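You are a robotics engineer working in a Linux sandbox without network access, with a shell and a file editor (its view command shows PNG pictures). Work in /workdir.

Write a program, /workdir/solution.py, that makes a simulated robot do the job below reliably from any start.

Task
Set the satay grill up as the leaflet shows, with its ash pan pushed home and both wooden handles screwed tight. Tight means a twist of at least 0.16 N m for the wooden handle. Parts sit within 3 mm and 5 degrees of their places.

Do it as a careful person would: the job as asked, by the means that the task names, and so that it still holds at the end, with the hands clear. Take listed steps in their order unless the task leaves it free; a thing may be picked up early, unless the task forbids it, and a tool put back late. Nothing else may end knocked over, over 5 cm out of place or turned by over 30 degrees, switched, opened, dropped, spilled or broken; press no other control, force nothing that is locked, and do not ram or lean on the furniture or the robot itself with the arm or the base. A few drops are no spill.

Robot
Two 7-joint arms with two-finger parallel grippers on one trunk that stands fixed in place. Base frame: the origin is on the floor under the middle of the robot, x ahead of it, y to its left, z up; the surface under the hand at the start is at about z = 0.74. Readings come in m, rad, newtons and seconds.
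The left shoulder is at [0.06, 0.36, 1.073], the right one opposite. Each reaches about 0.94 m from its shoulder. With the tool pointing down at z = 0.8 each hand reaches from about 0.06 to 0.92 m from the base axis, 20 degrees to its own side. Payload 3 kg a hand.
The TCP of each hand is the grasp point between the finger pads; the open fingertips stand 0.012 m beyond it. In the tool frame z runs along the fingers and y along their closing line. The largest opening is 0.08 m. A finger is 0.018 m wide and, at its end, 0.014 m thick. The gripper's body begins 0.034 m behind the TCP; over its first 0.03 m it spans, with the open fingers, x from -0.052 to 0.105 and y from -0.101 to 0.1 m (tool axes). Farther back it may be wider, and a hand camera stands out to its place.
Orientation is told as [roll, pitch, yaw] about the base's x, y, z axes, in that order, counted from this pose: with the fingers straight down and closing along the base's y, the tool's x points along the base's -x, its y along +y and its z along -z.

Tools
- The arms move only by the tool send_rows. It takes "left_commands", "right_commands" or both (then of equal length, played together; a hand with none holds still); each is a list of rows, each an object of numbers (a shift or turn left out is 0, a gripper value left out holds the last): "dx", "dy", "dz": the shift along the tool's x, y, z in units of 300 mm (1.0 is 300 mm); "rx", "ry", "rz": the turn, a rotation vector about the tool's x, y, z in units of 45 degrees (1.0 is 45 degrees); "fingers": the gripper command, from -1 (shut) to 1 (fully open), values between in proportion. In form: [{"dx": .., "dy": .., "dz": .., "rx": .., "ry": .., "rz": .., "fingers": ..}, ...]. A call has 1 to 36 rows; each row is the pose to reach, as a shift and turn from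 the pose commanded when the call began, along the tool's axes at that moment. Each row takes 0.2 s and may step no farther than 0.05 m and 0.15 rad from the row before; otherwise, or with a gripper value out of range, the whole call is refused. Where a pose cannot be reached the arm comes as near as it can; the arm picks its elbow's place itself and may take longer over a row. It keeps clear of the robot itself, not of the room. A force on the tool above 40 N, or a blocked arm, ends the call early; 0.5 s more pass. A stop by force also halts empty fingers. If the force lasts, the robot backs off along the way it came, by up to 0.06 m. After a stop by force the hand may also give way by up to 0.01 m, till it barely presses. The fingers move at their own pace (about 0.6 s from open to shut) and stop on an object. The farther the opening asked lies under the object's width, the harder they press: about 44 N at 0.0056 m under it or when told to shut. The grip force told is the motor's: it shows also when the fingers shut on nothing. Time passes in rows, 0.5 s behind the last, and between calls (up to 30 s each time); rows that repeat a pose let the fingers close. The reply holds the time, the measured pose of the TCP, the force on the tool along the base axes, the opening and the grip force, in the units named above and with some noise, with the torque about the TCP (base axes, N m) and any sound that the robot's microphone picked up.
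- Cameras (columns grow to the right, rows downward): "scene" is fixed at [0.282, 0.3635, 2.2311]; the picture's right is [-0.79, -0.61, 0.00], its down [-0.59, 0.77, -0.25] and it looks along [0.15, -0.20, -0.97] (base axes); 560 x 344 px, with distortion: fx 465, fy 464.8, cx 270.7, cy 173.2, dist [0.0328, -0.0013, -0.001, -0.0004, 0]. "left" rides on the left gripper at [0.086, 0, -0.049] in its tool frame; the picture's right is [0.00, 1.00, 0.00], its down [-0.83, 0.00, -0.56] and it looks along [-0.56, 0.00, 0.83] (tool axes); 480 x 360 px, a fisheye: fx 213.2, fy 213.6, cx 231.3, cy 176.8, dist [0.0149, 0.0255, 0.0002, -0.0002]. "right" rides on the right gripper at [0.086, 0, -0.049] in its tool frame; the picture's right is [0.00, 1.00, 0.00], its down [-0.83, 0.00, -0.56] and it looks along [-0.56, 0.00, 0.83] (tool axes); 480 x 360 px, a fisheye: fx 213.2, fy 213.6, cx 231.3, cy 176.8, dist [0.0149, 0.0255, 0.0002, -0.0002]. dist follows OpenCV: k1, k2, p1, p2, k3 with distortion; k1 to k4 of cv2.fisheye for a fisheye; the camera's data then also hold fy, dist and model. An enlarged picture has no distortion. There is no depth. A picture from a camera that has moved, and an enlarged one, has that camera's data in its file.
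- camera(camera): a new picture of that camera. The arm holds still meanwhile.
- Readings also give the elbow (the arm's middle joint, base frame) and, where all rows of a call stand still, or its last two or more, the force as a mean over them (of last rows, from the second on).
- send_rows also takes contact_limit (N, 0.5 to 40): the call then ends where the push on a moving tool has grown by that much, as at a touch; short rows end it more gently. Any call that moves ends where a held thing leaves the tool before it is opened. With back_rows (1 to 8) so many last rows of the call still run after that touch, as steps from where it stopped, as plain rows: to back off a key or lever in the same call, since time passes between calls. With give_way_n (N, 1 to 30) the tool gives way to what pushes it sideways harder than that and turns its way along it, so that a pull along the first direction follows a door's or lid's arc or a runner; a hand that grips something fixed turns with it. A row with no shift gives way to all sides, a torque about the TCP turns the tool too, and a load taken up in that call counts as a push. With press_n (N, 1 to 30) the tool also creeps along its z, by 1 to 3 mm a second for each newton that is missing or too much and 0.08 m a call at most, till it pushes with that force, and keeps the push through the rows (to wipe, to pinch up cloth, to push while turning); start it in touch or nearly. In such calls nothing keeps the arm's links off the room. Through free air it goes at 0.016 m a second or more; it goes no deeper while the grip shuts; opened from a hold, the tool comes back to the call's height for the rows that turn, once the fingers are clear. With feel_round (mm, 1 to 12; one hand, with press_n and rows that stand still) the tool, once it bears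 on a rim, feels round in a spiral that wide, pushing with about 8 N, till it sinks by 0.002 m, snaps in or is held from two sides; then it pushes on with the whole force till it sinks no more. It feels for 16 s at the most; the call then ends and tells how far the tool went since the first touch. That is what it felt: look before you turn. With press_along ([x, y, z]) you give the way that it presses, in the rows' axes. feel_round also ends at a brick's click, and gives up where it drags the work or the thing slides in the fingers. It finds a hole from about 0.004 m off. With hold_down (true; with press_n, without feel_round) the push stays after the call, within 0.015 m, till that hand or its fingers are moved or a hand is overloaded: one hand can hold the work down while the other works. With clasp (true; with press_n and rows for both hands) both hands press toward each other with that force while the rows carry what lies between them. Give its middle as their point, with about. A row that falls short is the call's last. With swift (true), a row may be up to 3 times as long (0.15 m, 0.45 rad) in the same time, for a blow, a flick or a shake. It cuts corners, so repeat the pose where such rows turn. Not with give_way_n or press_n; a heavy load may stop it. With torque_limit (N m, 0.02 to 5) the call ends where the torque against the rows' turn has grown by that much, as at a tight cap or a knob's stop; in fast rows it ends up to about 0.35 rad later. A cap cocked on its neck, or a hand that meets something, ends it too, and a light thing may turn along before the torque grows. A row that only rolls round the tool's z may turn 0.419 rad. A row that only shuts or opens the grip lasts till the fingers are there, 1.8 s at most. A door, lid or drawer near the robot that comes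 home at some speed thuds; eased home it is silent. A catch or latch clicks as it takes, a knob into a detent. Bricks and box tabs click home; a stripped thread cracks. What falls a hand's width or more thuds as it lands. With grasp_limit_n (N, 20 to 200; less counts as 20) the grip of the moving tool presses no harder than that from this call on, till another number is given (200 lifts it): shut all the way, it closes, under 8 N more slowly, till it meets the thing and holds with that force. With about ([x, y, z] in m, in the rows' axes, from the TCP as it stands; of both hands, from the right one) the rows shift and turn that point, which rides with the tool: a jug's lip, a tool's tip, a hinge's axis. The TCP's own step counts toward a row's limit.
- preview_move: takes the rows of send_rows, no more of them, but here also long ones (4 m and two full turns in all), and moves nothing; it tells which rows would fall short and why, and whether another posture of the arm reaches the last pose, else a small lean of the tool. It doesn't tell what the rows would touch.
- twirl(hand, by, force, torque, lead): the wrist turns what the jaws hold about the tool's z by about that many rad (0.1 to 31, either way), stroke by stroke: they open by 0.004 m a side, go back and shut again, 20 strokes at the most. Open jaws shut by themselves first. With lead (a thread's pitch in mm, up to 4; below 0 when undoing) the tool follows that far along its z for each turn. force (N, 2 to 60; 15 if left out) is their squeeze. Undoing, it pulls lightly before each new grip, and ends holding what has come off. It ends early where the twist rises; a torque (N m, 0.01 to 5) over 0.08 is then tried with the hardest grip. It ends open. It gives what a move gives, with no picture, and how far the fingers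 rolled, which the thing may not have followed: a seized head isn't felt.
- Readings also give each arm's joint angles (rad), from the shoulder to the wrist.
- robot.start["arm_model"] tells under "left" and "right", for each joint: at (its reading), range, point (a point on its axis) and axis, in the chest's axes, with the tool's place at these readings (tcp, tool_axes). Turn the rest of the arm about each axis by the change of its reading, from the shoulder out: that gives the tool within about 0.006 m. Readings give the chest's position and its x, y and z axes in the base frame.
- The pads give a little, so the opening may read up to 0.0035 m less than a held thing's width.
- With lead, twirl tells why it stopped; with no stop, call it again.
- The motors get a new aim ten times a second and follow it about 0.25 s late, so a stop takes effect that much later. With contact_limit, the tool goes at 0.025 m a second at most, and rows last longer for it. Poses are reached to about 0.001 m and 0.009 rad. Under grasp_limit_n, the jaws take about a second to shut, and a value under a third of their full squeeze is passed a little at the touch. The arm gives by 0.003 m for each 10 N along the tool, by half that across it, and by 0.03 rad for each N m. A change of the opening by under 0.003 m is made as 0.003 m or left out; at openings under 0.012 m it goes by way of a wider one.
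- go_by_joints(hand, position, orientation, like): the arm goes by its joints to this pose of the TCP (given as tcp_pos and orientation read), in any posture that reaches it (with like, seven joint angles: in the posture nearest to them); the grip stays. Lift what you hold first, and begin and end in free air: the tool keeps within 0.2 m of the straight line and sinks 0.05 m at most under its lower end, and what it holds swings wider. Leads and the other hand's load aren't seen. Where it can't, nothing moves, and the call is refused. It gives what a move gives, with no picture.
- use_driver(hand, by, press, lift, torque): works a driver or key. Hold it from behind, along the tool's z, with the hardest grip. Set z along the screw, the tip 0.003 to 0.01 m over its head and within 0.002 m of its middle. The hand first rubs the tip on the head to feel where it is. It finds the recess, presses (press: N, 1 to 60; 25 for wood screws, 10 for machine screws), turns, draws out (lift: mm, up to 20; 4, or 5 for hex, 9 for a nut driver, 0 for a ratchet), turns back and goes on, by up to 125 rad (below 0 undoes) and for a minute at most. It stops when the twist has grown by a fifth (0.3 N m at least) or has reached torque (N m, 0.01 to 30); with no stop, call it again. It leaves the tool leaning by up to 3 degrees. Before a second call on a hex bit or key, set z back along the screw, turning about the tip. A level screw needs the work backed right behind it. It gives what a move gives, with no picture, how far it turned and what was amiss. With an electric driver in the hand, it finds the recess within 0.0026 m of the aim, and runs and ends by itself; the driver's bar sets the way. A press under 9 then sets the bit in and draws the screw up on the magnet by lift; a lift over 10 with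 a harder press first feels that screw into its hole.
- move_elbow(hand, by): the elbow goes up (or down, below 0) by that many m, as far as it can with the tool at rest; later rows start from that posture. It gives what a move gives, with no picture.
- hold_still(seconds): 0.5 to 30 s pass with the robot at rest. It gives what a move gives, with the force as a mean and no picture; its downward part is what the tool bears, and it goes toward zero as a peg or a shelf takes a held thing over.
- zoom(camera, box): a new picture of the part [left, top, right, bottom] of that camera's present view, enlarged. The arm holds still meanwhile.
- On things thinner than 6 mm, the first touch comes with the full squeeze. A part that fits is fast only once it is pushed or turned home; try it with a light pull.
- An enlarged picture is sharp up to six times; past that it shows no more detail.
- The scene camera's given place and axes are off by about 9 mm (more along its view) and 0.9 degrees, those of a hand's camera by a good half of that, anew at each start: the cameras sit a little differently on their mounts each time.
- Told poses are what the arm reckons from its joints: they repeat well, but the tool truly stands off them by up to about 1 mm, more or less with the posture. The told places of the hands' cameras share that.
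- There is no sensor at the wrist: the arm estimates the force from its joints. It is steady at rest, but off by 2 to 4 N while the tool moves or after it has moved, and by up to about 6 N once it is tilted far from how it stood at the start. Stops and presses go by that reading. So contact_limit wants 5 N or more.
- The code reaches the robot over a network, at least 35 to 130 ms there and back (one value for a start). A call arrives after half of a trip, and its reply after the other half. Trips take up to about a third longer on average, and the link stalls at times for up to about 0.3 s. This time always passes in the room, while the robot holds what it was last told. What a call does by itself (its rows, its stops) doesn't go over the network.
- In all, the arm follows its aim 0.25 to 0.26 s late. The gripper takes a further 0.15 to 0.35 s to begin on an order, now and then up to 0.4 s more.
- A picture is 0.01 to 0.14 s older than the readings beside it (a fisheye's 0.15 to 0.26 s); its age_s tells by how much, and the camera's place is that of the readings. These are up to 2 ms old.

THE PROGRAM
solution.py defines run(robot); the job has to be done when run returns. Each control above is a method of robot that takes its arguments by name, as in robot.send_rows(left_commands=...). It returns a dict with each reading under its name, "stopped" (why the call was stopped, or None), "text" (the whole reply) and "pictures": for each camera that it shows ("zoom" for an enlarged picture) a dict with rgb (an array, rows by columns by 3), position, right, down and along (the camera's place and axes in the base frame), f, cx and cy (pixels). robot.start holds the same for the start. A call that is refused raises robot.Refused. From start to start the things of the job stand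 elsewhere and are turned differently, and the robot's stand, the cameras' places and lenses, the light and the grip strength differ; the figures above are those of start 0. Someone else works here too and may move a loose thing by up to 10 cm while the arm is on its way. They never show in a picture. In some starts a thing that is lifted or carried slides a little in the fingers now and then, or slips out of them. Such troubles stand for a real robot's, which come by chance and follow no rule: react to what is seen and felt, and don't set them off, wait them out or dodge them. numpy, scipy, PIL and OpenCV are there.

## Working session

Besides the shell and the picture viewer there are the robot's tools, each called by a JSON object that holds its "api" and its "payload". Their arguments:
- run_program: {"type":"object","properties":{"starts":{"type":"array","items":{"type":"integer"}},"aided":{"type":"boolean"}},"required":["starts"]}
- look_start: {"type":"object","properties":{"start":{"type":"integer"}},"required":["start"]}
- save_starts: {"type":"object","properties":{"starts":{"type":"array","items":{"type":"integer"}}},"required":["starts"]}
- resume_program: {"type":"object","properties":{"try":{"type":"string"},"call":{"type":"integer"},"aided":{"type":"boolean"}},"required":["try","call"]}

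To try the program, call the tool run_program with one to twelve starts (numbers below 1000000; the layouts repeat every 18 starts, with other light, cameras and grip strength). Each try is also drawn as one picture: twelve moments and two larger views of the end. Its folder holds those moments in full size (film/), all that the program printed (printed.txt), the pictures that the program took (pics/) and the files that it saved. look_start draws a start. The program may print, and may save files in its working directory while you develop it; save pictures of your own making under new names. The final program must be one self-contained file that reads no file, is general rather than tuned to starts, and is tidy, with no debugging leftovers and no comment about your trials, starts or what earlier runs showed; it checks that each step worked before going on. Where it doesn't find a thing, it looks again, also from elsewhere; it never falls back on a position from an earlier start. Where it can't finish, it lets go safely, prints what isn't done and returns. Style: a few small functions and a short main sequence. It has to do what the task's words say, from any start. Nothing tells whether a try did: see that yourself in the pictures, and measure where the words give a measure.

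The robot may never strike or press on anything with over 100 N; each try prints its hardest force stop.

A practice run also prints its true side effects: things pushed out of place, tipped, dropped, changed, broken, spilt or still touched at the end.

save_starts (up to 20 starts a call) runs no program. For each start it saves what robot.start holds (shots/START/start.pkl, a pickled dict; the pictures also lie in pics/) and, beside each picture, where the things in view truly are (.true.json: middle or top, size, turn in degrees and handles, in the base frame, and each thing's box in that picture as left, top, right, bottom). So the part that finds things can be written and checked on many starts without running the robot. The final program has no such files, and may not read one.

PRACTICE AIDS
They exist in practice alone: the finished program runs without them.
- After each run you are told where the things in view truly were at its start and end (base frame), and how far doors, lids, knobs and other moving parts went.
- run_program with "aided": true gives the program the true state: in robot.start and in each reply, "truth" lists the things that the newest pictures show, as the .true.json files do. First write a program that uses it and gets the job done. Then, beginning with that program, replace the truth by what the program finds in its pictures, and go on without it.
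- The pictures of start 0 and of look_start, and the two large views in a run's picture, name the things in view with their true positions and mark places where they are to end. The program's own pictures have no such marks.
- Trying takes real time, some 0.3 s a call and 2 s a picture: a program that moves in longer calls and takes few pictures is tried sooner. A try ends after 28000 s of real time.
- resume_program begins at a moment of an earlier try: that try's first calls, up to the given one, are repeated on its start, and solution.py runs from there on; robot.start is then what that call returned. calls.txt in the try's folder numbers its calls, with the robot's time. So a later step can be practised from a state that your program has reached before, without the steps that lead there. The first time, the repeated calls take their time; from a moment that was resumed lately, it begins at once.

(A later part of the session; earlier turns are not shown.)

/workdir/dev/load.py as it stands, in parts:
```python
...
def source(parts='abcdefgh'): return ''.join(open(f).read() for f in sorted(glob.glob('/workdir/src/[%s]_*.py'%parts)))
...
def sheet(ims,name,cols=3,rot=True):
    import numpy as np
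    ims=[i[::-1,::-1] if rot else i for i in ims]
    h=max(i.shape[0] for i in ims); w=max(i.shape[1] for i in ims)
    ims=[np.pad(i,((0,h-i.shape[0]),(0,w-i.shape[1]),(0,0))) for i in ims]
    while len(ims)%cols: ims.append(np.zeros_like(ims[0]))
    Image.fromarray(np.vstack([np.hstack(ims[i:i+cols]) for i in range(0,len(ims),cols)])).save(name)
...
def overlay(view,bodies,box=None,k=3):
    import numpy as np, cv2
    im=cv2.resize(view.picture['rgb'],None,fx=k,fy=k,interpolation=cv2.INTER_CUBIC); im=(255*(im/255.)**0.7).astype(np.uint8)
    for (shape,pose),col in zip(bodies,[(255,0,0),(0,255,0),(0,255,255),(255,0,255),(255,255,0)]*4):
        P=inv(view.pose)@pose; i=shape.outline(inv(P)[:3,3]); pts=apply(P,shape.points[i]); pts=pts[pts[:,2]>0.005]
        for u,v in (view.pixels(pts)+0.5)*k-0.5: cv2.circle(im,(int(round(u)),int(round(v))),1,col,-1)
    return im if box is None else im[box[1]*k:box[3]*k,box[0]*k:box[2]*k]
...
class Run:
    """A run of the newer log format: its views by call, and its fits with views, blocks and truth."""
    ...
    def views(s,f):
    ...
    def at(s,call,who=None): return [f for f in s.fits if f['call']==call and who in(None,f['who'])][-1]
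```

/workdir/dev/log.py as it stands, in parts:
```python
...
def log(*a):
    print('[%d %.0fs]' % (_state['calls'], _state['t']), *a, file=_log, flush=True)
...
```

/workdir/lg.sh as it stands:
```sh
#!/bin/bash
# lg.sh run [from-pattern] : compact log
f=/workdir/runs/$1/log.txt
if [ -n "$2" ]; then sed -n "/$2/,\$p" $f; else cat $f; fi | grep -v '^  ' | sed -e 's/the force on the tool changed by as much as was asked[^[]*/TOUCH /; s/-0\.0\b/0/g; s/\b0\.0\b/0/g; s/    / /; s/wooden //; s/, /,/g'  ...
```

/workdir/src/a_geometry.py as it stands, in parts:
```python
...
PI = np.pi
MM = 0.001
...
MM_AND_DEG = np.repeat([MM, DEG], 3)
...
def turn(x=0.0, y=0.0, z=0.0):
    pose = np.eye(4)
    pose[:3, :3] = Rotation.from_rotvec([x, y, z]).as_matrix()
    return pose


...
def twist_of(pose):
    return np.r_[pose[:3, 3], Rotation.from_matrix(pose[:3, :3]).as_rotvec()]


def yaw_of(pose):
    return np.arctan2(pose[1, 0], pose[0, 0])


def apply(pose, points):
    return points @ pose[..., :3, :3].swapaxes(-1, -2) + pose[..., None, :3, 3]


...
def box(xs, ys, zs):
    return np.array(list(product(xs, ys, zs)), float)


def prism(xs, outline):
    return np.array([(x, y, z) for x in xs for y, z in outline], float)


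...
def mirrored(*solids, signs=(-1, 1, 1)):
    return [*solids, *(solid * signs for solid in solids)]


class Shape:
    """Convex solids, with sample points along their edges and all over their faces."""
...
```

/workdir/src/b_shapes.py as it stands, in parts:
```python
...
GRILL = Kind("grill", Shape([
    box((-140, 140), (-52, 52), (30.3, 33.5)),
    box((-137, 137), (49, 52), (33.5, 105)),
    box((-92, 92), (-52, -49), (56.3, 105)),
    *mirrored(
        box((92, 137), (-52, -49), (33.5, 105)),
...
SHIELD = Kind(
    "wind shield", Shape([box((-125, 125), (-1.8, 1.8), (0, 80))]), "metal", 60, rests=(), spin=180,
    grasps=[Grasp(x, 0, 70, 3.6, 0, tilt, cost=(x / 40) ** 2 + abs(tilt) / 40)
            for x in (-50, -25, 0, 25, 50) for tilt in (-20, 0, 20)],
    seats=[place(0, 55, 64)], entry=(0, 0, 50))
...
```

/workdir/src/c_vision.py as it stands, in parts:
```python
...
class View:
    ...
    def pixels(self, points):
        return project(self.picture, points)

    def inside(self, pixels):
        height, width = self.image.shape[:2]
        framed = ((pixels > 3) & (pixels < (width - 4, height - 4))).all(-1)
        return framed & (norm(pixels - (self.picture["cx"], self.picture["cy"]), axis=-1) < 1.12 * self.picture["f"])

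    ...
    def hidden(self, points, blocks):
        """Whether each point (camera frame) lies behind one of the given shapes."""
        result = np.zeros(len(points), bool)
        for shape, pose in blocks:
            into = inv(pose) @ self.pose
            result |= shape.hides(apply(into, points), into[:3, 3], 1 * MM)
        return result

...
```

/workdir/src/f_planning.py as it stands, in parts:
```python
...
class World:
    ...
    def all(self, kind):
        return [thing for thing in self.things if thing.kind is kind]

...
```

View /workdir/runs/018_start45/film.png

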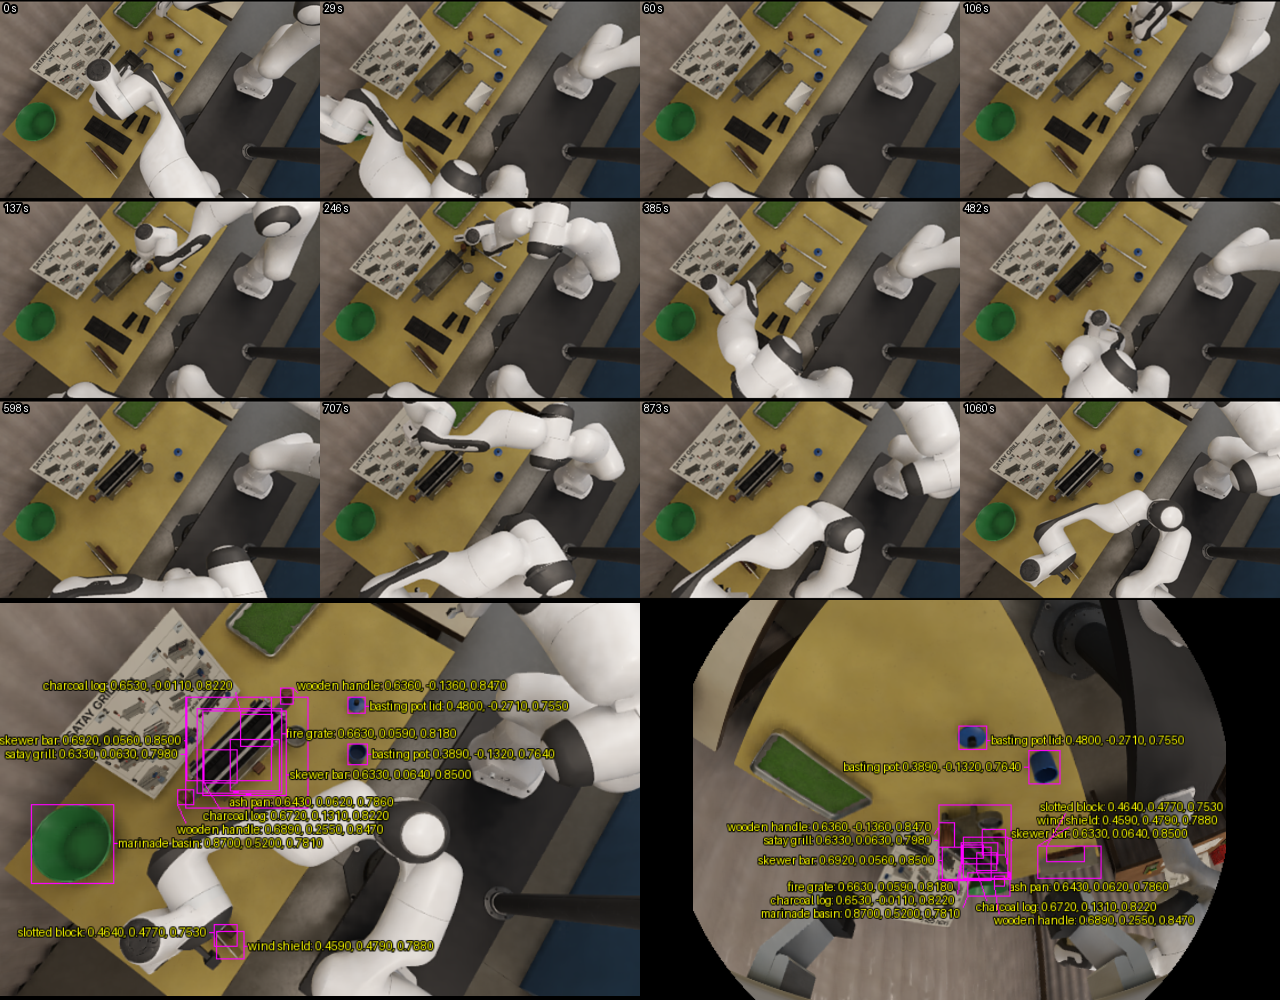

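```bash
cd /workdir; cat > /tmp/s1.py <<'EOF'
exec(open('/workdir/dev/load.py').read()); exec(source('abcdefg'))
for run in sys.argv[1:]:
    R=Run(run); G=None; print(run)
    L=open(R.d+'/log.txt').read()
    import re
    stops={int(m[1])+2:m[2] for m in re.finditer(r'\[(\d+) \d+s\]    send_rows \{.contact_limit.: 10\} stopped in row (\d+)',L)}
    for f in R.fits:
        if f['kind'] is GRILL: G=f['pose']; Gt=f['true']; gy=f['yaw']
        if f['kind'] is SHIELD and f['who']=='refit_load' and G is not None and norm(f['pose'][:2,3]-G[:2,3])<0.1:
            w=inv(G)@f['pose']; 
            if w[0,0]<0: w=w@turn(z=PI)
            tr=''
            if f['true'] is not None and Gt is not None: tr=((turn(z=-yaw_of(G))[:3,:3]@(f['true']-Gt)+GRILL.shape.middle-SHIELD.shape.middle)/MM).round(1)
            print(f['call'],(twist_of(w)/MM_AND_DEG).round(1),tr,stops.get(f['call'],''))
EOF
python /tmp/s1.py 018_start45 018_start43 | head -70; cat /tmp/o2.py
```

```text
018_start45
268 [ 2.200e+00  5.750e+01  1.152e+02  4.000e-01 -6.000e-01  1.000e-01] [  1.5  57.5 115.1] 
272 [-7.000e-01  5.610e+01  1.138e+02  1.000e-01  1.000e-01 -2.000e-01] [  0.7  55.4 114. ] 
278 [-1.100e+00  5.520e+01  1.047e+02 -3.000e-01  4.000e-01  1.000e-01] [  1.   54.4 105. ] 6
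281 [ 0.000e+00  5.410e+01  1.149e+02 -2.000e-01  2.000e-01  1.000e-01] [  0.9  54.3 115. ] 
286 [-0.4 55.7 76.  -0.   0.2 -0. ] [-0.2 55.3 76. ] 13
289 [-1.100e+00  5.520e+01  1.131e+02 -1.000e-01  2.000e-01 -0.000e+00] [  1.   54.4 114. ] 
295 [0.000e+00 5.450e+01 1.042e+02 2.000e-01 2.000e-01 1.000e-01] [  2.   53.5 105. ] 6
342 [ 3.00e-01  5.53e+01  1.12e+02  1.00e-01  1.10e+00 -4.00e-01] [  1.8  54.5 111.9] 
346 [ 0.3 55.7 75.9  0.1  0.2 -0. ] [ 0.9 55.4 75.9] 13
349 [ -1.   55.1 113.4  -0.3   0.2  -0. ] [  0.9  54.3 114. ] 
353 [ 1.20e+00  5.44e+01  1.04e+02  1.00e-01 -0.00e+00 -0.00e+00] [  2.1  53.5 105. ] 6
356 [ 1.000e-01  5.400e+01  1.144e+02 -4.000e-01  5.000e-01 -0.000e+00] [  2.2  53.5 114.9] 
360 [ 3.5 53.2 88.8  0.3 -4.8 -0.1] [ 3.9 53.8 88.1] 10
407 [ -0.7  56.1 115.1   0.2   0.6   0. ] [ -0.3  56.2 115. ] 
411 [-0.4 55.7 76.   0.3  0.1 -0.1] [-0.1 55.2 75.9] 13
414 [-1.600e+00  5.630e+01  1.128e+02  2.000e-01  1.000e-01 -0.000e+00] [ -0.2  55.3 113.1] 
419 [ 9.000e-01  5.540e+01  1.138e+02 -1.000e-01 -2.000e-01  0.000e+00] [  3.   54.6 114. ] 
423 [4.000e-01 5.480e+01 1.043e+02 3.000e-01 1.000e-01 1.000e-01] [  1.8  54.5 105. ] 5
426 [-2.000e-01  5.510e+01  1.147e+02  1.000e-01  2.000e-01  0.000e+00] [  2.   53.5 115. ] 
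431 [4.000e-01 5.490e+01 1.045e+02 2.000e-01 2.000e-01 1.000e-01] [  2.2  53.6 104.9] 6
478 [-3.300e+00  5.760e+01  1.141e+02  6.000e-01  2.800e+00  1.000e-01] [ -1.5  57.1 114. ] 
481 [-1.000e+00  5.540e+01  1.136e+02 -1.000e-01 -2.000e-01 -0.000e+00] [  0.   54.2 114. ] 
487 [-4.000e-01  5.510e+01  1.032e+02  1.000e-01  4.000e-01 -0.000e+00] [  0.9  54.4 104. ] 6
490 [  1.1  53.8 115.5   0.2   0.3   0. ] [  2.3  52.5 116. ] 
494 [ 2.000e-01  5.540e+01  1.032e+02 -3.000e-01  1.000e-01 -0.000e+00] [  2.   54.5 104.1] 5
497 [-6.000e-01  5.470e+01  1.147e+02 -3.000e-01  1.000e-01  0.000e+00] [  1.1  54.4 114.9] 
503 [ 0.3 55.  76.  -0.2  0.2  0. ] [ 0.8 55.3 76. ] 13
018_start43
328 [ 1.600e+00  5.410e+01  1.144e+02  2.000e-01  1.000e-01 -2.000e-01] [  1.7  53.8 114. ] 
333 [ 0.9 54.7 76.2 -0.2  0.1  0. ] [ 0.5 54.6 76. ] 13
336 [ -0.8  54.8 114.    0.   -0.    0.2] [ -0.5  54.6 112.9] 
342 [-0.1 55.2 76.2 -0.   0.2 -0.2] [ 0.5 55.7 76. ] 13
345 [  0.5  54.7 114.2  -0.2  -0.4  -0. ] [  0.4  54.7 114. ] 
351 [ 0.3 54.9 76.1 -0.3  0.2 -0.2] [ 0.4 55.6 76. ] 13
399 [-1.000e-01  5.660e+01  1.126e+02  2.000e-01  6.000e-01  2.000e-01] [  0.3  56.7 112. ] 
405 [ 0.3 55.2 76.2 -0.1  0.2 -0.2] [ 0.4 55.7 76. ] 13
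408 [ 2.000e-01  5.540e+01  1.132e+02  1.000e-01 -3.000e-01 -1.000e-01] [  0.6  54.7 113. ] 
414 [-0.5 55.  75.9  0.2  0.1 -0. ] [ 0.4 54.6 76. ] 13
417 [-1.000e-01  5.500e+01  1.149e+02  2.000e-01  2.000e-01 -1.000e-01] [  0.5  54.7 114. ] 
423 [-0.1 55.2 76.2 -0.1  0.3 -0.2] [ 0.6 54.7 76. ] 13
exec(open('/workdir/dev/load.py').read()); exec(source('abcde'))
# o2.py run:call[:who] ... : raw and overlaid crops round the fitted thing
ims=[]
for a in sys.argv[1:]:
    run,c,*who=a.split(':'); R=Run(run); f=R.at(int(c),*who)
    for v in R.views(f):
        px=v.pixels(apply(inv(v.pose)@f['pose'],f['kind'].shape.cloud)); lo=np.maximum(px.min(0)-25,0).astype(int); hi=np.minimum(px.max(0)+25,v.picture['rgb'].shape[1::-1]).astype(int)
        k=max(1,min(6,int(960/(hi-lo).max()))); bx=(*lo,*hi)
        ims+=[overlay(v,[],bx,k),overlay(v,[(f['kind'].shape,f['pose'])],bx,k)]
sheet(ims,'pics/a.png',2,False)
```

```bash
cd /workdir; python /tmp/o2.py 018_start45:286:refit_load 018_start45:346:refit_load; ls pics | head -100 | tr '\n' ' '
```

```text
a.png b.png lay.png m.png scenes0.png scenes1.png w0.png w5.png w9.png 
```

View /workdir/pics/a.png

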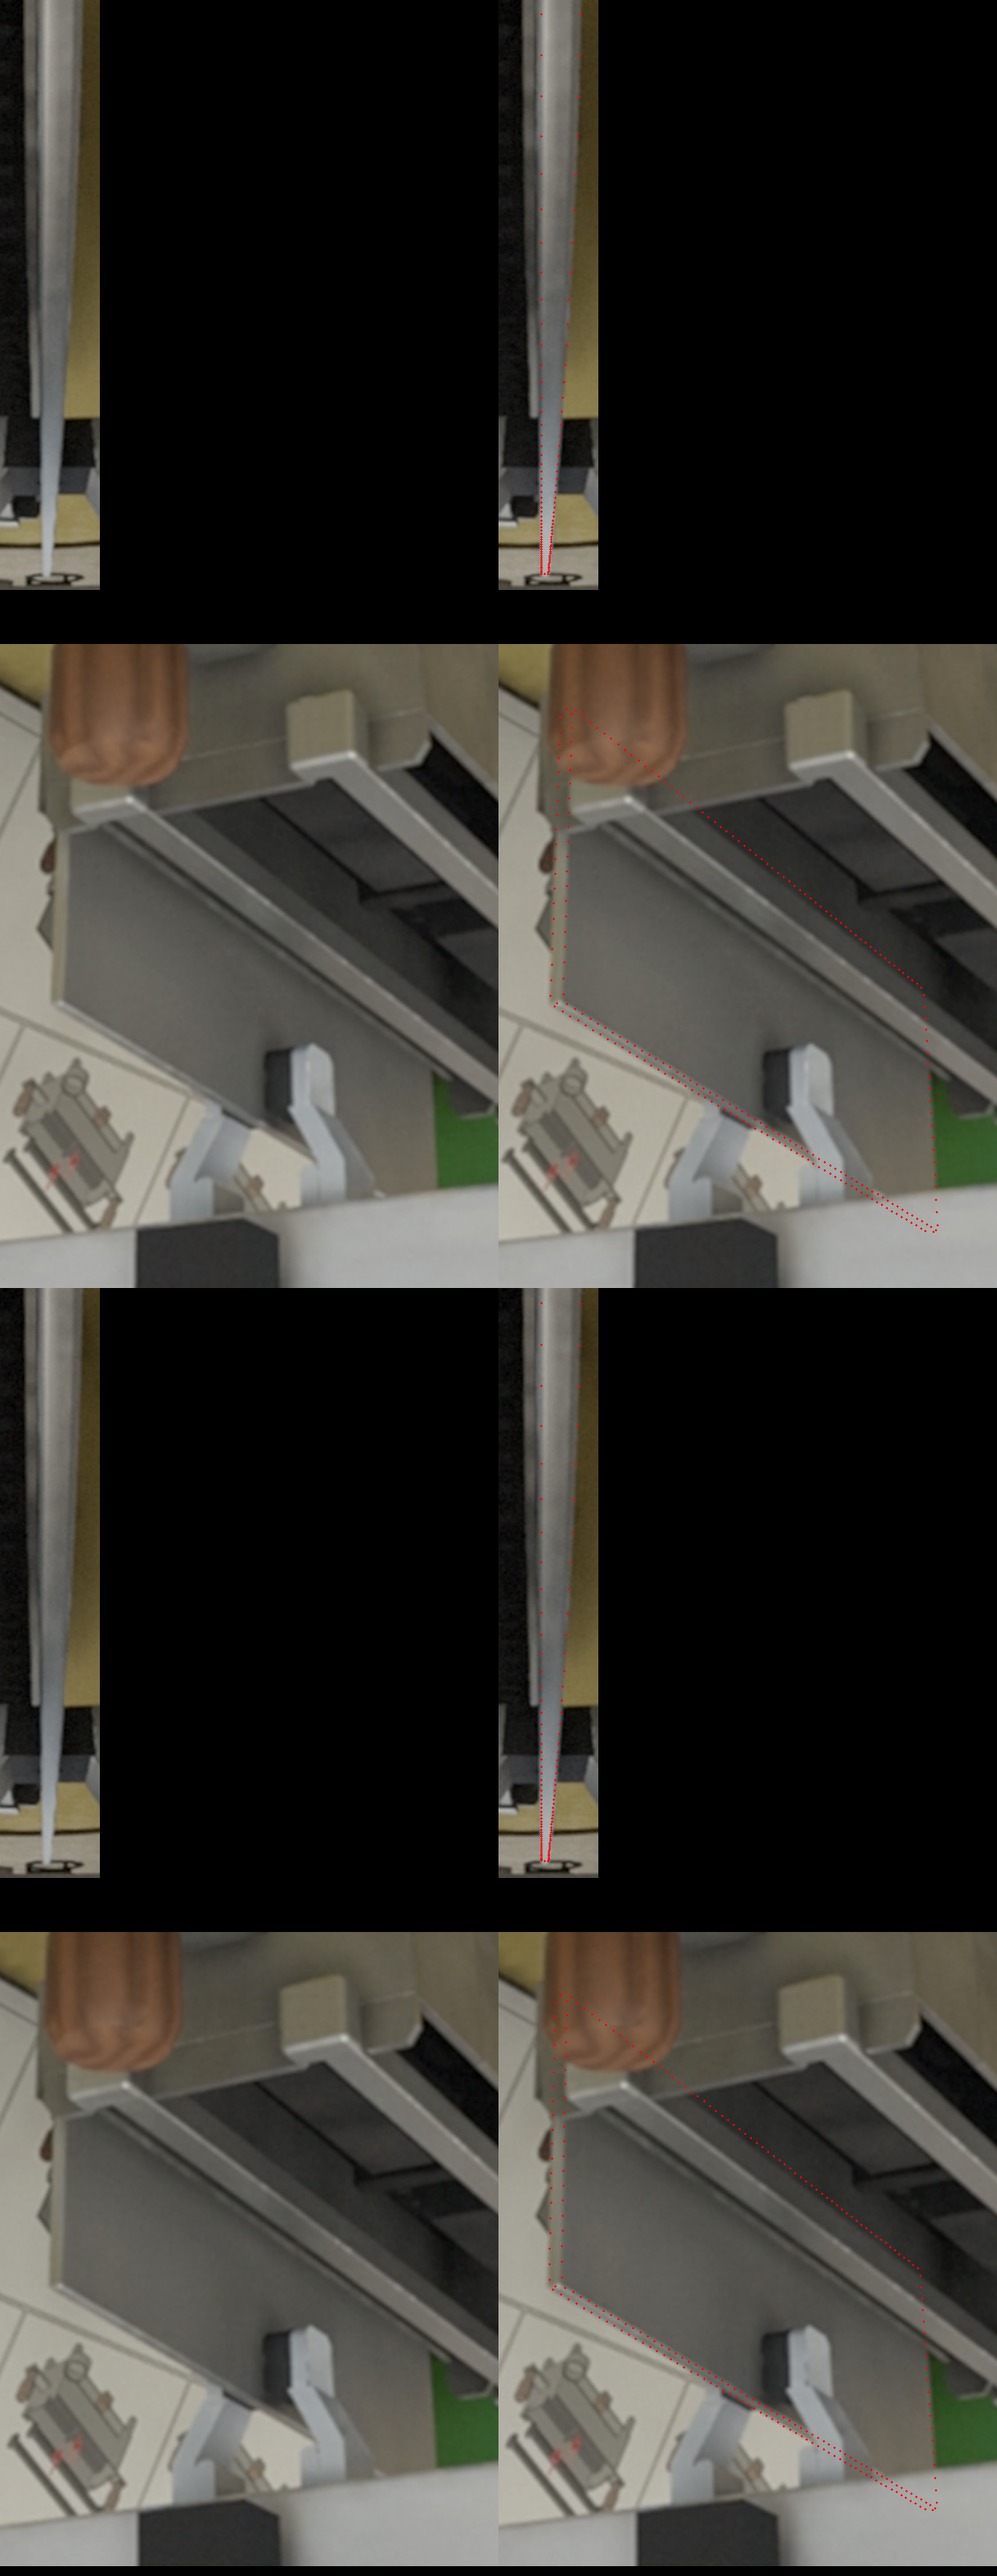

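```bash
cd /workdir; cat > /tmp/c1.py <<'EOF'
exec(open('/workdir/dev/load.py').read()); exec(source('abcdefg'))
C=[]
for run in sorted(glob.glob('runs/018_*')):
    R=Run(run[5:])
    for f in R.fits:
        if f['kind'] is GRILL and f['q']>0.6:
            for k,P in enumerate(f['poses']):
                eye=(inv(f['pose'])@P)[:3,3]/MM
                for sx in (-1,1):
                    d=eye-(sx*119,56,80)
                    if d[1]>-10: C.append((abs(d[0])/norm(d)*(1 if d[0]*sx>0 else 0.9)/norm(d)*(4 if f['who']=='side' else 1),run[5:],f['call'],f['who'],k,sx,d.round()))
C.sort(key=lambda c:-c[0]); ims=[]; seen=set()
for c in C:
    if (c[1],c[3],c[5],tuple((c[6]/40).round())) in seen: continue
    R=Run(c[1]); f=R.at(c[2],c[3]); v=R.views(f)[c[4]]
    pts=box((c[5]*100,c[5]*140),(50,62),(55,110))*MM; px=v.pixels(apply(inv(v.pose)@f['pose'],pts))
    if not v.inside(px).all() or v.hidden(apply(inv(v.pose)@f['pose'],pts),[v.hand]).any(): continue
    seen.add((c[1],c[3],c[5],tuple((c[6]/40).round()))); print(c)
    lo=np.maximum(px.min(0)-5,0).astype(int); hi=(px.max(0)+5).astype(int); k=max(1,int(300/(hi-lo).max()))
    ims+=[overlay(v,[],(*lo,*hi),k),overlay(v,[(GRILL.shape,f['pose'])],(*lo,*hi),k)]
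    if len(ims)>=12: break
sheet(ims,'pics/a.png',4,True)
EOF
python /tmp/c1.py
```

```text
(np.float64(0.004610558500454587), '018_start42', 61, 'own', 0, 1, array([ 83.,  25., 102.]))
(np.float64(0.0042510608551637324), '018_start40', 184, 'own', 0, 1, array([125.,  18., 116.]))
(np.float64(0.004112630893111109), '018_start40', 145, 'own', 0, -1, array([-158.,   -8.,  116.]))
(np.float64(0.0038992368841085897), '018_start42', 163, 'own', 0, 1, array([-118.,   28.,  112.]))
(np.float64(0.00388827906799883), '018_start37', 131, 'own', 0, -1, array([-77.,  30., 114.]))
(np.float64(0.0037523016325417794), '018_start43', 215, 'own', 0, 1, array([-123.,   34.,  115.]))
```

View /workdir/pics/a.png

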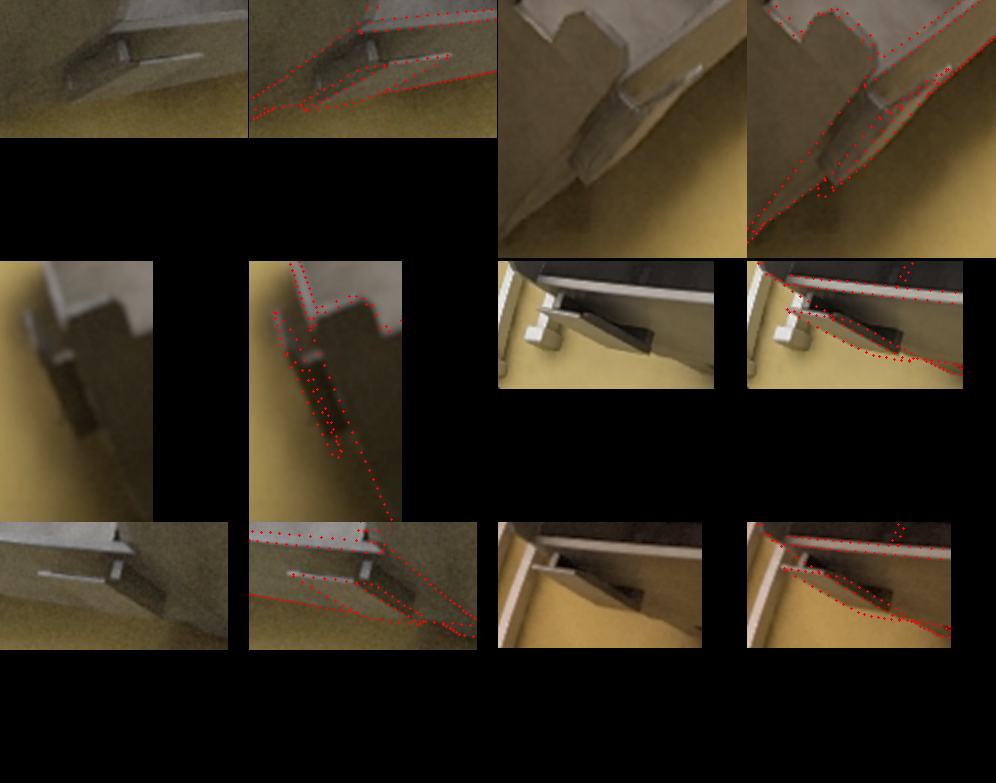

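```bash
cd /workdir; cat > /tmp/c2.py <<'EOF'
exec(open('/workdir/dev/load.py').read()); exec(source('abcdefg'))
ims=[]
clip=Shape(mirrored(box((108,130),(52,60.4),(73,76)),box((127,130),(52,60.4),(76,96)),prism((108, 130), [(58, 76), (60.4, 76), (60.4, 106), (58, 96)])),2)
for run,c,sx in (('018_start42',163,1),('018_start43',215,1),('018_start40',184,1)):
    R=Run(run); f=R.at(c,'own'); v=R.views(f)[0]
    pts=box((sx*100,sx*140),(50,62),(55,110))*MM; px=v.pixels(apply(inv(v.pose)@f['pose'],pts))
    lo=np.maximum(px.min(0)-2,0).astype(int); hi=(px.max(0)+2).astype(int); k=max(1,int(560/(hi-lo).max()))
    ims+=[overlay(v,[],(*lo,*hi),k),overlay(v,[(clip,f['pose'])],(*lo,*hi),k)]
sheet(ims,'pics/a.png',2,True)
EOF
python /tmp/c2.py
```

```text
(no output)
```

View /workdir/pics/a.png

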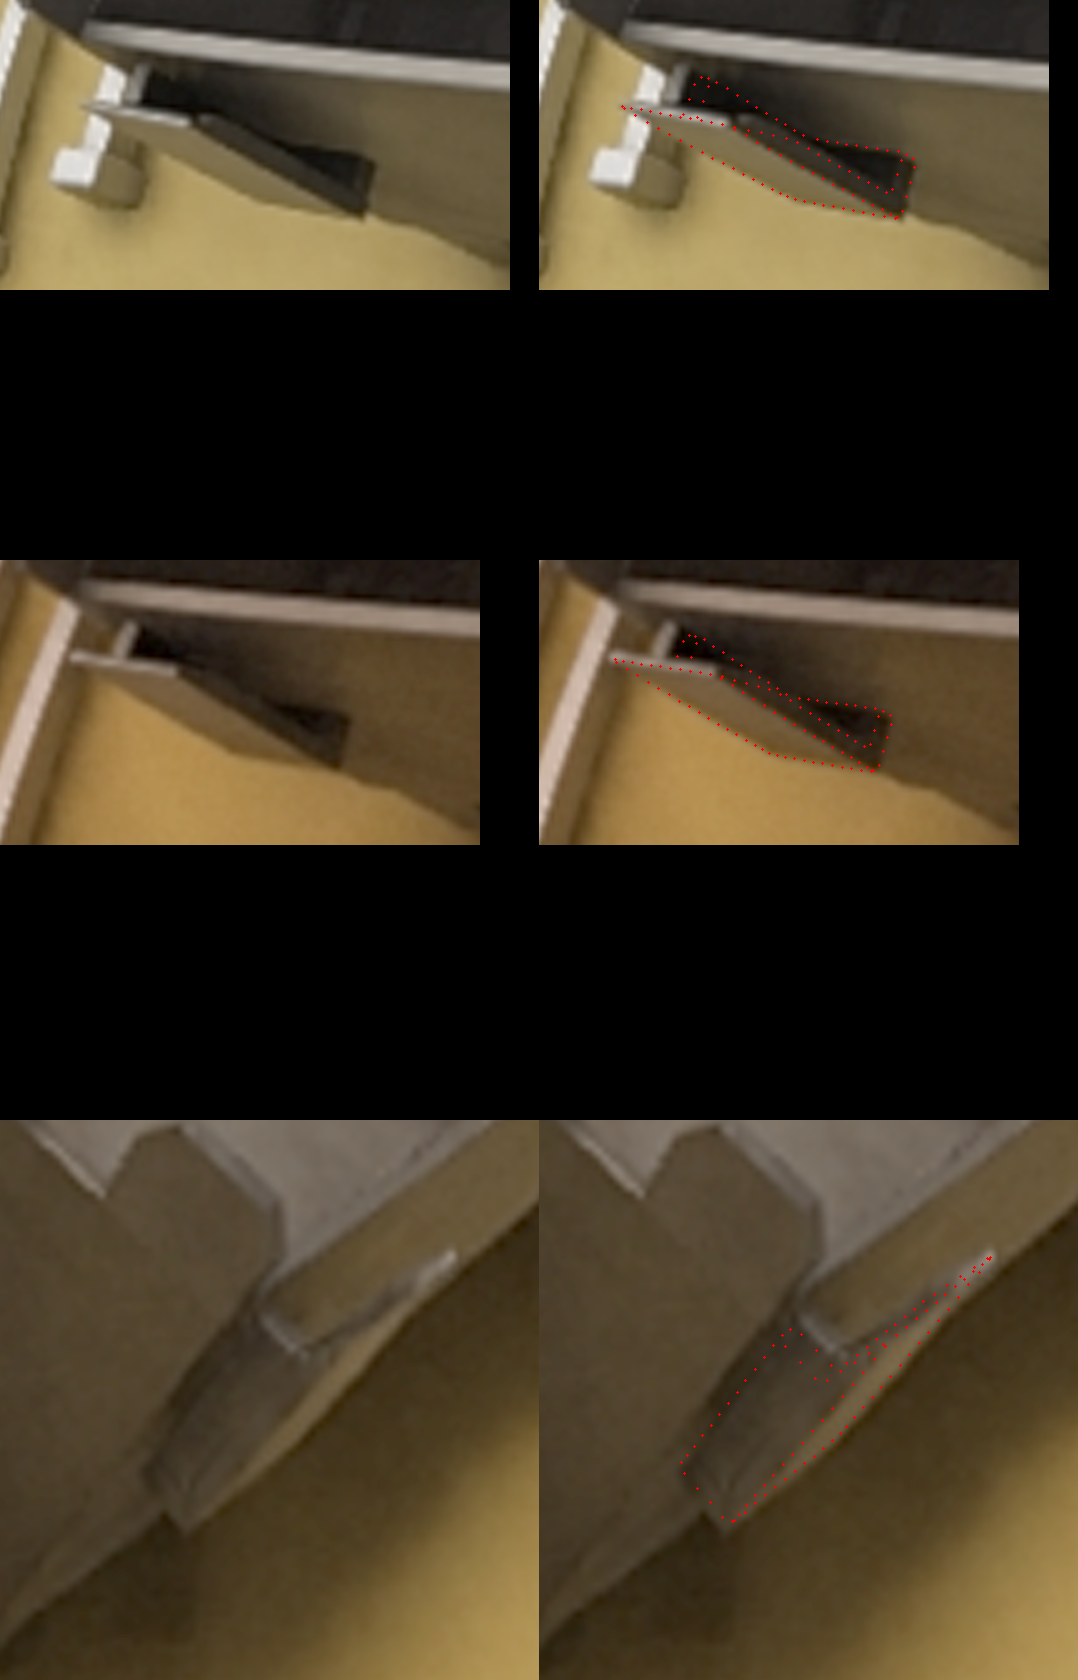

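```bash
cd /workdir; for s in 42 40 41; do echo == $s; ./lg.sh 018_start$s "" 170 | grep -v " fit \|FIT_IN\|PUSH_HOME\|FEEL_ONTO\|SCREW_\|PUT_ASIDE\|TOUCH" | sed '/PICK wind/,$d' | cut -c1-170; done
```

```text
== 42
[0 0s] START 15:20:33 vm 2 /workdir/runs/018_start42
[0 0s] SURVEY
[28 70s]   found [('grill',''),('grate',''),('pan',''),('log',''),('log',''),('pot',''),('lid',''),('handle',''),('handle',''),('bar',''),('bar',''),('block',''),('shield
[28 70s] PICK handle right grasp [6] from [0.622,-0.407,0.756] to [0.45,-0.5,0.74] spot
[47 132s] PICK handle right grasp [0] from [0.45,-0.5,0.74] to [0.694,-0.151,0.82] seat
[67 240s] twirl {'hand': 'right','by': 25,'lead': 1.25,'torque': 0.3} the twist at the wrist rose to the torque asked for fingers rolled: 18.588 / strokes: 8 [([1.6,-1.4,
[70 242s] PICK handle right grasp [8] from [0.576,-0.402,0.756] to [0.61,-0.084,0.797] spot
[88 278s] PICK handle left grasp [0] from [0.61,-0.084,0.797] to [0.729,0.241,0.821] seat
[113 383s] twirl {'hand': 'left','by': 25,'lead': 1.25,'torque': 0.3}  fingers rolled: 17.453 / strokes: 7 [([-3.4,1.1,0.6],0.0484)]
[114 421s] twirl {'hand': 'left','by': 25,'lead': 1.25,'torque': 0.3} the twist at the wrist rose to the torque asked for fingers rolled: 3.63 / strokes: 4 [([-3.1,0.9,1.
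[117 423s] PICK ash pan left grasp [1] from [0.452,0.035,0.74] to [0.659,0.05,0.773] seat
[139 456s] PICK fire grate left grasp [0] from [0.615,0.366,0.74] to [0.71,0.044,0.801] seat
[163 491s] PICK charcoal log left grasp [4] from [0.439,0.234,0.74] to [0.717,0.115,0.804] seat
[185 522s] PICK charcoal log left grasp [4] from [0.52,0.231,0.74] to [0.702,-0.026,0.804] seat
[195 537s] send_rows {} stopped in row 5 (left hand): the held thing left the tool; the commanded pose is now the   [([-2.2,1.3,0.3],0.0073)]
[195 537s] TROUBLE in fit_in the left hand did not get where it was sent (stopped in row 5 (left hand): the held thing left the tool; the commanded pose is now the measur
[195 537s] LET_GO
[201 547s] SURVEY
[229 614s]   found [('grill',''),('grate','S'),('pan','S'),('log','S'),('handle','S'),('handle','S'),('log',''),('pot',''),('lid',''),('bar',''),('bar',''),('block',''),(
[229 614s] PICK charcoal log left grasp [4] from [0.525,0.232,0.74] to [0.703,-0.027,0.804] seat
[254 670s] PICK skewer bar right grasp [22] from [0.608,-0.282,0.74] to [0.679,0.048,0.841] seat
[279 711s] PICK skewer bar left grasp [13] from [0.586,-0.216,0.74] to [0.741,0.04,0.842] seat
== 40
[0 0s] START 15:21:07 vm 2 /workdir/runs/018_start40
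[0 0s] SURVEY
[28 68s]   found [('grill',''),('grate',''),('pan',''),('log',''),('log',''),('pot',''),('lid',''),('handle',''),('handle',''),('bar',''),('bar',''),('block',''),('shield
[28 68s] CARRY_GRILL
[51 136s] PICK handle left grasp [6] from [0.531,-0.366,0.756] to [0.5,0.5,0.74] spot
[73 177s] PICK handle left grasp [0] from [0.5,0.5,0.74] to [0.725,0.353,0.82] seat
[83 194s] send_rows {} stopped in row 4 (left hand): the held thing left the tool; the commanded pose is now the   [([-0.1,-1.1,2.1],0)]
[83 194s] TROUBLE in fit_in the left hand did not get where it was sent (stopped in row 4 (left hand): the held thing left the tool; the commanded pose is now the measure
[83 194s] LET_GO
[87 199s] SURVEY
[115 265s]   found [('grill',''),('grate',''),('pan',''),('log',''),('log',''),('pot',''),('lid',''),('handle',''),('handle',''),('bar',''),('bar',''),('block',''),('shie
[115 265s] PICK handle left grasp [7] from [0.495,0.509,0.756] to [0.637,0.019,0.797] spot
[131 326s] PICK handle left grasp [0] from [0.637,0.019,0.797] to [0.725,0.354,0.82] seat
[150 425s] twirl {'hand': 'left','by': 25,'lead': 1.25,'torque': 0.3}  fingers rolled: 16.755 / strokes: 6 [([0.2,0.4,2.0],0.0484)]
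[151 451s] twirl {'hand': 'left','by': 25,'lead': 1.25,'torque': 0.3} the twist at the wrist rose to the torque asked for fingers rolled: 1.937 / strokes: 3 [([1.2,-0.3,2
[154 453s] PICK handle right grasp [7] from [0.714,-0.292,0.756] to [0.637,0.02,0.797] spot
[172 485s] PICK handle right grasp [0] from [0.637,0.02,0.797] to [0.725,-0.039,0.82] seat
[190 588s] twirl {'hand': 'right','by': 25,'lead': 1.25,'torque': 0.3} the twist at the wrist rose to the torque asked for fingers rolled: 18.361 / strokes: 8 [([0.1,1.8,
[193 590s] PICK ash pan right grasp [1] from [0.479,0.152,0.74] to [0.673,0.155,0.774] seat
[199 601s] TROUBLE in pick the ash pan is no longer where it was
[199 601s] LET_GO
[203 607s] SURVEY
[231 676s]   found [('grill',''),('handle','S'),('handle','S'),('grate',''),('pan',''),('log',''),('log',''),('pot',''),('lid',''),('bar',''),('bar',''),('block',''),('sh
[231 676s] CARRY_GRILL
[252 741s] PICK ash pan right grasp [1] from [0.547,0.124,0.74] to [0.704,0.146,0.774] seat
[275 777s] PICK fire grate left grasp [0] from [0.69,0.464,0.74] to [0.756,0.153,0.801] seat
[301 817s] PICK charcoal log left grasp [4] from [0.498,0.389,0.74] to [0.743,0.225,0.805] seat
[348 876s] TROUBLE in fit_in the charcoal log did not go into its place
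[348 876s] LET_GO
[354 889s] SURVEY
[382 954s]   found [('grill',''),('handle','S'),('handle','S'),('grate','S'),('pan','S'),('log',''),('log',''),('pot',''),('lid',''),('bar',''),('bar',''),('block',''),('
[382 954s] PICK charcoal log left grasp [4] from [0.497,0.392,0.74] to [0.743,0.224,0.804] seat
[416 1023s] PICK charcoal log left grasp [7] from [0.594,0.319,0.74] to [0.767,0.085,0.804] seat
[439 1059s] PICK skewer bar left grasp [13] from [0.657,-0.122,0.74] to [0.725,0.15,0.842] seat
[464 1094s] PICK skewer bar left grasp [10] from [0.654,-0.203,0.74] to [0.784,0.161,0.842] seat
[472 1107s] send_rows {} stopped in row 6 (left hand): the held thing left the tool; the commanded pose is now the   [([0.6,0.4,1.6],0)]
[472 1107s] TROUBLE in pick the left hand did not get where it was sent (stopped in row 6 (left hand): the held thing left the tool; the commanded pose is now the measure
[472 1107s] LET_GO
[476 1113s] END 16:20:28 cpu 204
== 41
[0 0s] START 15:21:08 vm 2 /workdir/runs/018_start41
[0 0s] SURVEY
[28 68s]   found [('grill',''),('grate',''),('pan',''),('log',''),('log',''),('pot',''),('lid',''),('handle',''),('handle',''),('bar',''),('bar',''),('block',''),('shield
[28 68s] PICK ash pan left grasp [1] from [0.606,0.065,0.74] to [0.55,0.05,0.74] spot
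[45 127s] CARRY_GRILL
[66 173s] PICK handle right grasp [7] from [0.59,-0.398,0.756] to [0.622,-0.101,0.797] spot
[87 212s] PICK handle right grasp [0] from [0.622,-0.101,0.797] to [0.71,-0.161,0.82] seat
[107 323s] twirl {'hand': 'right','by': 25,'lead': 1.25,'torque': 0.3} the twist at the wrist rose to the torque asked for fingers rolled: 18.361 / strokes: 9 [([1.0,-1.7
[110 325s] PICK handle right grasp [6] from [0.707,-0.313,0.756] to [0.55,-0.1,0.74] spot
[127 354s] PICK handle left grasp [0] from [0.55,-0.1,0.74] to [0.711,0.233,0.82] seat
[151 472s] twirl {'hand': 'left','by': 25,'lead': 1.25,'torque': 0.3} the twist at the wrist rose to the torque asked for fingers rolled: 18.431 / strokes: 8 [([0.7,2.1,-
[154 474s] PICK ash pan left grasp [0] from [0.55,0.05,0.74] to [0.659,0.035,0.774] seat
[157 482s] TROUBLE in pick the ash pan is no longer where it was
[157 482s] LET_GO
[161 488s] SURVEY
[189 554s]   found [('grill',''),('handle','S'),('handle','S'),('grate',''),('pan',''),('log',''),('log',''),('pot',''),('lid',''),('bar',''),('bar',''),('block',''),('sh
[189 554s] CARRY_GRILL
[210 618s] PICK ash pan left grasp [0] from [0.526,-0.006,0.74] to [0.674,0.027,0.774] seat
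[232 651s] PICK fire grate left grasp [0] from [0.696,0.365,0.74] to [0.725,0.035,0.801] seat
[253 682s] PICK charcoal log left grasp [4] from [0.537,0.248,0.74] to [0.713,0.104,0.804] seat
[274 710s] PICK charcoal log left grasp [1] from [0.621,0.244,0.74] to [0.738,-0.036,0.804] seat
[286 727s] send_rows {}  left hand out of reach,approached as far as the arm can: row 12 (row 12: joint 1 at its end (1 is at the shoulder); short by 0.009 m and 0 rad) [
[286 727s] TROUBLE in fit_in the left hand did not get where it was sent (None)
[286 727s] LET_GO
[292 740s] SURVEY
[320 805s]   found [('grill',''),('handle','S'),('handle','S'),('grate','S'),('pan','S'),('log','S'),('log',''),('pot',''),('lid',''),('bar',''),('bar',''),('block',''),(
[320 805s] PICK charcoal log left grasp [0] from [0.621,0.244,0.74] to [0.55,0,0.74] spot
[337 854s] PICK charcoal log right grasp [4] from [0.55,0,0.74] to [0.739,-0.034,0.804] seat
[366 894s] CARRY_GRILL
[390 944s] PICK skewer bar right grasp [22] from [0.651,-0.259,0.74] to [0.651,0.1,0.841] seat
[415 979s] PICK skewer bar right grasp [13] from [0.711,-0.21,0.74] to [0.71,0.089,0.841] seat
```

```bash
cd /workdir; ./lg.sh 018_start40 "817s. PICK" 190 | sed '/LET_GO/,$d' | grep -v "side grill\| wide " | sed 's/charcoal //; s/fit //' | head -40;  grep -h "joint\|reach" runs/018_*/log.txt | cut -c1-260; ls runs/018_start41 | head -30; sed -n 284,287p runs/018_start41/calls.txt | cut -c1-300
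```

```text
[301 817s] PICK log left grasp [4] from [0.498,0.389,0.74] to [0.743,0.225,0.805] seat
[304 824s] refit log q 0.79 chg [0.7,-1.4,0,0,0,-0.3] err [-0.3,0.8,0] tilt 0/0 yaw -72.0/-72.1
[308 828s] refit log q 0.81 chg [0.5,0.3,0,0,0,0] err [0.2,1.1,0] tilt 0/0 yaw -72.0/-72.1
[312 834s] refit_load log q 0.78 chg [-0.8,-0.5,-0.9,0,-0.1,0] err [0,0.7,1.1] tilt 0/0.2 yaw -72.0/-72.1
[312 834s] FIT_IN
[315 838s] own grill q 0.82 chg [0.6,0.4,0.7,0,0.1,-0.1] err [-0.1,1.7,0.7] tilt 0/0.1 yaw -80.0/-79.9
[315 838s] refit_load log q 0.58 chg [0.6,-0.1,1.1,0.1,0.1,0] err [-0.6,1.2,1.3] tilt 4/0 yaw -80.0/-79.7
[318 841s] PUSH_HOME left
[321 845s] own grill q 0.79 chg [0.6,0.5,0.5,0.1,0.1,0] err [0.2,1.7,0.5] tilt 0/0.1 yaw -80.0/-79.8
[321 845s] refit_load log q 0.56 chg [0.1,0.7,0.1,0.1,-0.2,0.1] err [0.1,2.1,0.5] tilt 4/0.1 yaw -80.0/-80.1
[324 849s] own grill q 0.80 chg [0.3,0.7,0.4,0,0.1,-0.1] err [0,1.9,0.4] tilt 0/0.1 yaw -80.0/-79.9
[324 849s] refit_load log q 0.67 chg [2.5,0,0.4,0.2,0.2,0.1] err [0.1,0.7,0.2] tilt 4/1.1 yaw -80.0/-80.1
[328 851s] own grill q 0.82 chg [0.5,0.5,0.5,0,0.1,-0.1] err [0,1.6,0.5] tilt 0/0.1 yaw -80.0/-79.9
[328 851s] refit_load log q 0.69 chg [0.2,-0.3,-0.3,0.3,0.1,0.1] err [0.5,2.3,0.5] tilt 3/0.5 yaw -80.0/-79.7
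[331 855s] PUSH_HOME left
[334 858s] own grill q 0.81 chg [0.7,0.9,0.5,0.1,0.1,0] err [0.7,1.6,0.5] tilt 0/0.1 yaw -80.0/-79.8
[334 858s] refit_load log q 0.56 chg [0,0.5,-0.2,0.1,0,0.1] err [0.4,2.2,1.5] tilt 2/0.3 yaw -80.0/-80.2
[337 862s] own grill q 0.80 chg [0.4,0.7,0.2,0,0.1,-0.1] err [0.2,1.9,0.2] tilt 0/0.1 yaw -80.0/-79.9
[337 862s] refit_load log q 0.73 chg [2.9,-0.2,0.5,0.2,-0.1,0.1] err [0,1.1,1.0] tilt 2/0.5 yaw -80.0/-79.9
[341 865s] own grill q 0.81 chg [0.3,0.6,0.6,0,0.1,-0.1] err [0,1.9,0.6] tilt 0/0.1 yaw -80.0/-79.9
[341 865s] refit_load log q 0.73 chg [0.1,-0.1,-0.4,0.2,0.1,-0.1] err [-0.6,1.8,1.4] tilt 1/0.2 yaw -80.0/-79.8
[344 868s] PUSH_HOME left
[347 872s] own grill q 0.78 chg [0.8,0.7,0.3,0,0.1,0] err [0.4,1.6,0.3] tilt 0/0.1 yaw -80.0/-79.9
[347 872s] refit_load log q 0.56 chg [-0.1,0.1,0.1,0,0.3,0] err [0.5,1.2,0.9] tilt 1/0.3 yaw -80.0/-80.3
[348 876s] TROUBLE in fit_in the log did not go into its place
[286 727s]    send_rows {}  left hand out of reach, approached as far as the arm can: row 12 (row 12: joint 1 at its end (1 is at the shoulder); short by 0.009 m and 0.0 rad) [([0.7, -1.4, -2.3], 0.0381)]
[47 140s]    send_rows {}  left hand out of reach, approached as far as the arm can: row 5 (row 5: the arm would meet the other arm; short by 0.003 m and 0.0 rad) [([1.3, -0.8, 1.2], 0.014)]
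[58 167s]    send_rows {}  right hand out of reach, approached as far as the arm can: row 16 (row 16: the arm would meet the other arm; short by 0.012 m and 0.017 rad) [([0.7, -0.9, -0.5], 0.0139)]
calls.txt
film
film.png
fits.pkl
log.txt
pics
printed.txt
solution.py
state028.pkl
state066.pkl
state087.pkl
state110.pkl
state127.pkl
state154.pkl
state189.pkl
state210.pkl
state232.pkl
state253.pkl
state274.pkl
state320.pkl
state337.pkl
state390.pkl
state415.pkl
state442.pkl
state514.pkl
284 723.5 s send_rows
285 723.6 s camera
286 726.7 s send_rows
287 730.5 s send_rows
```

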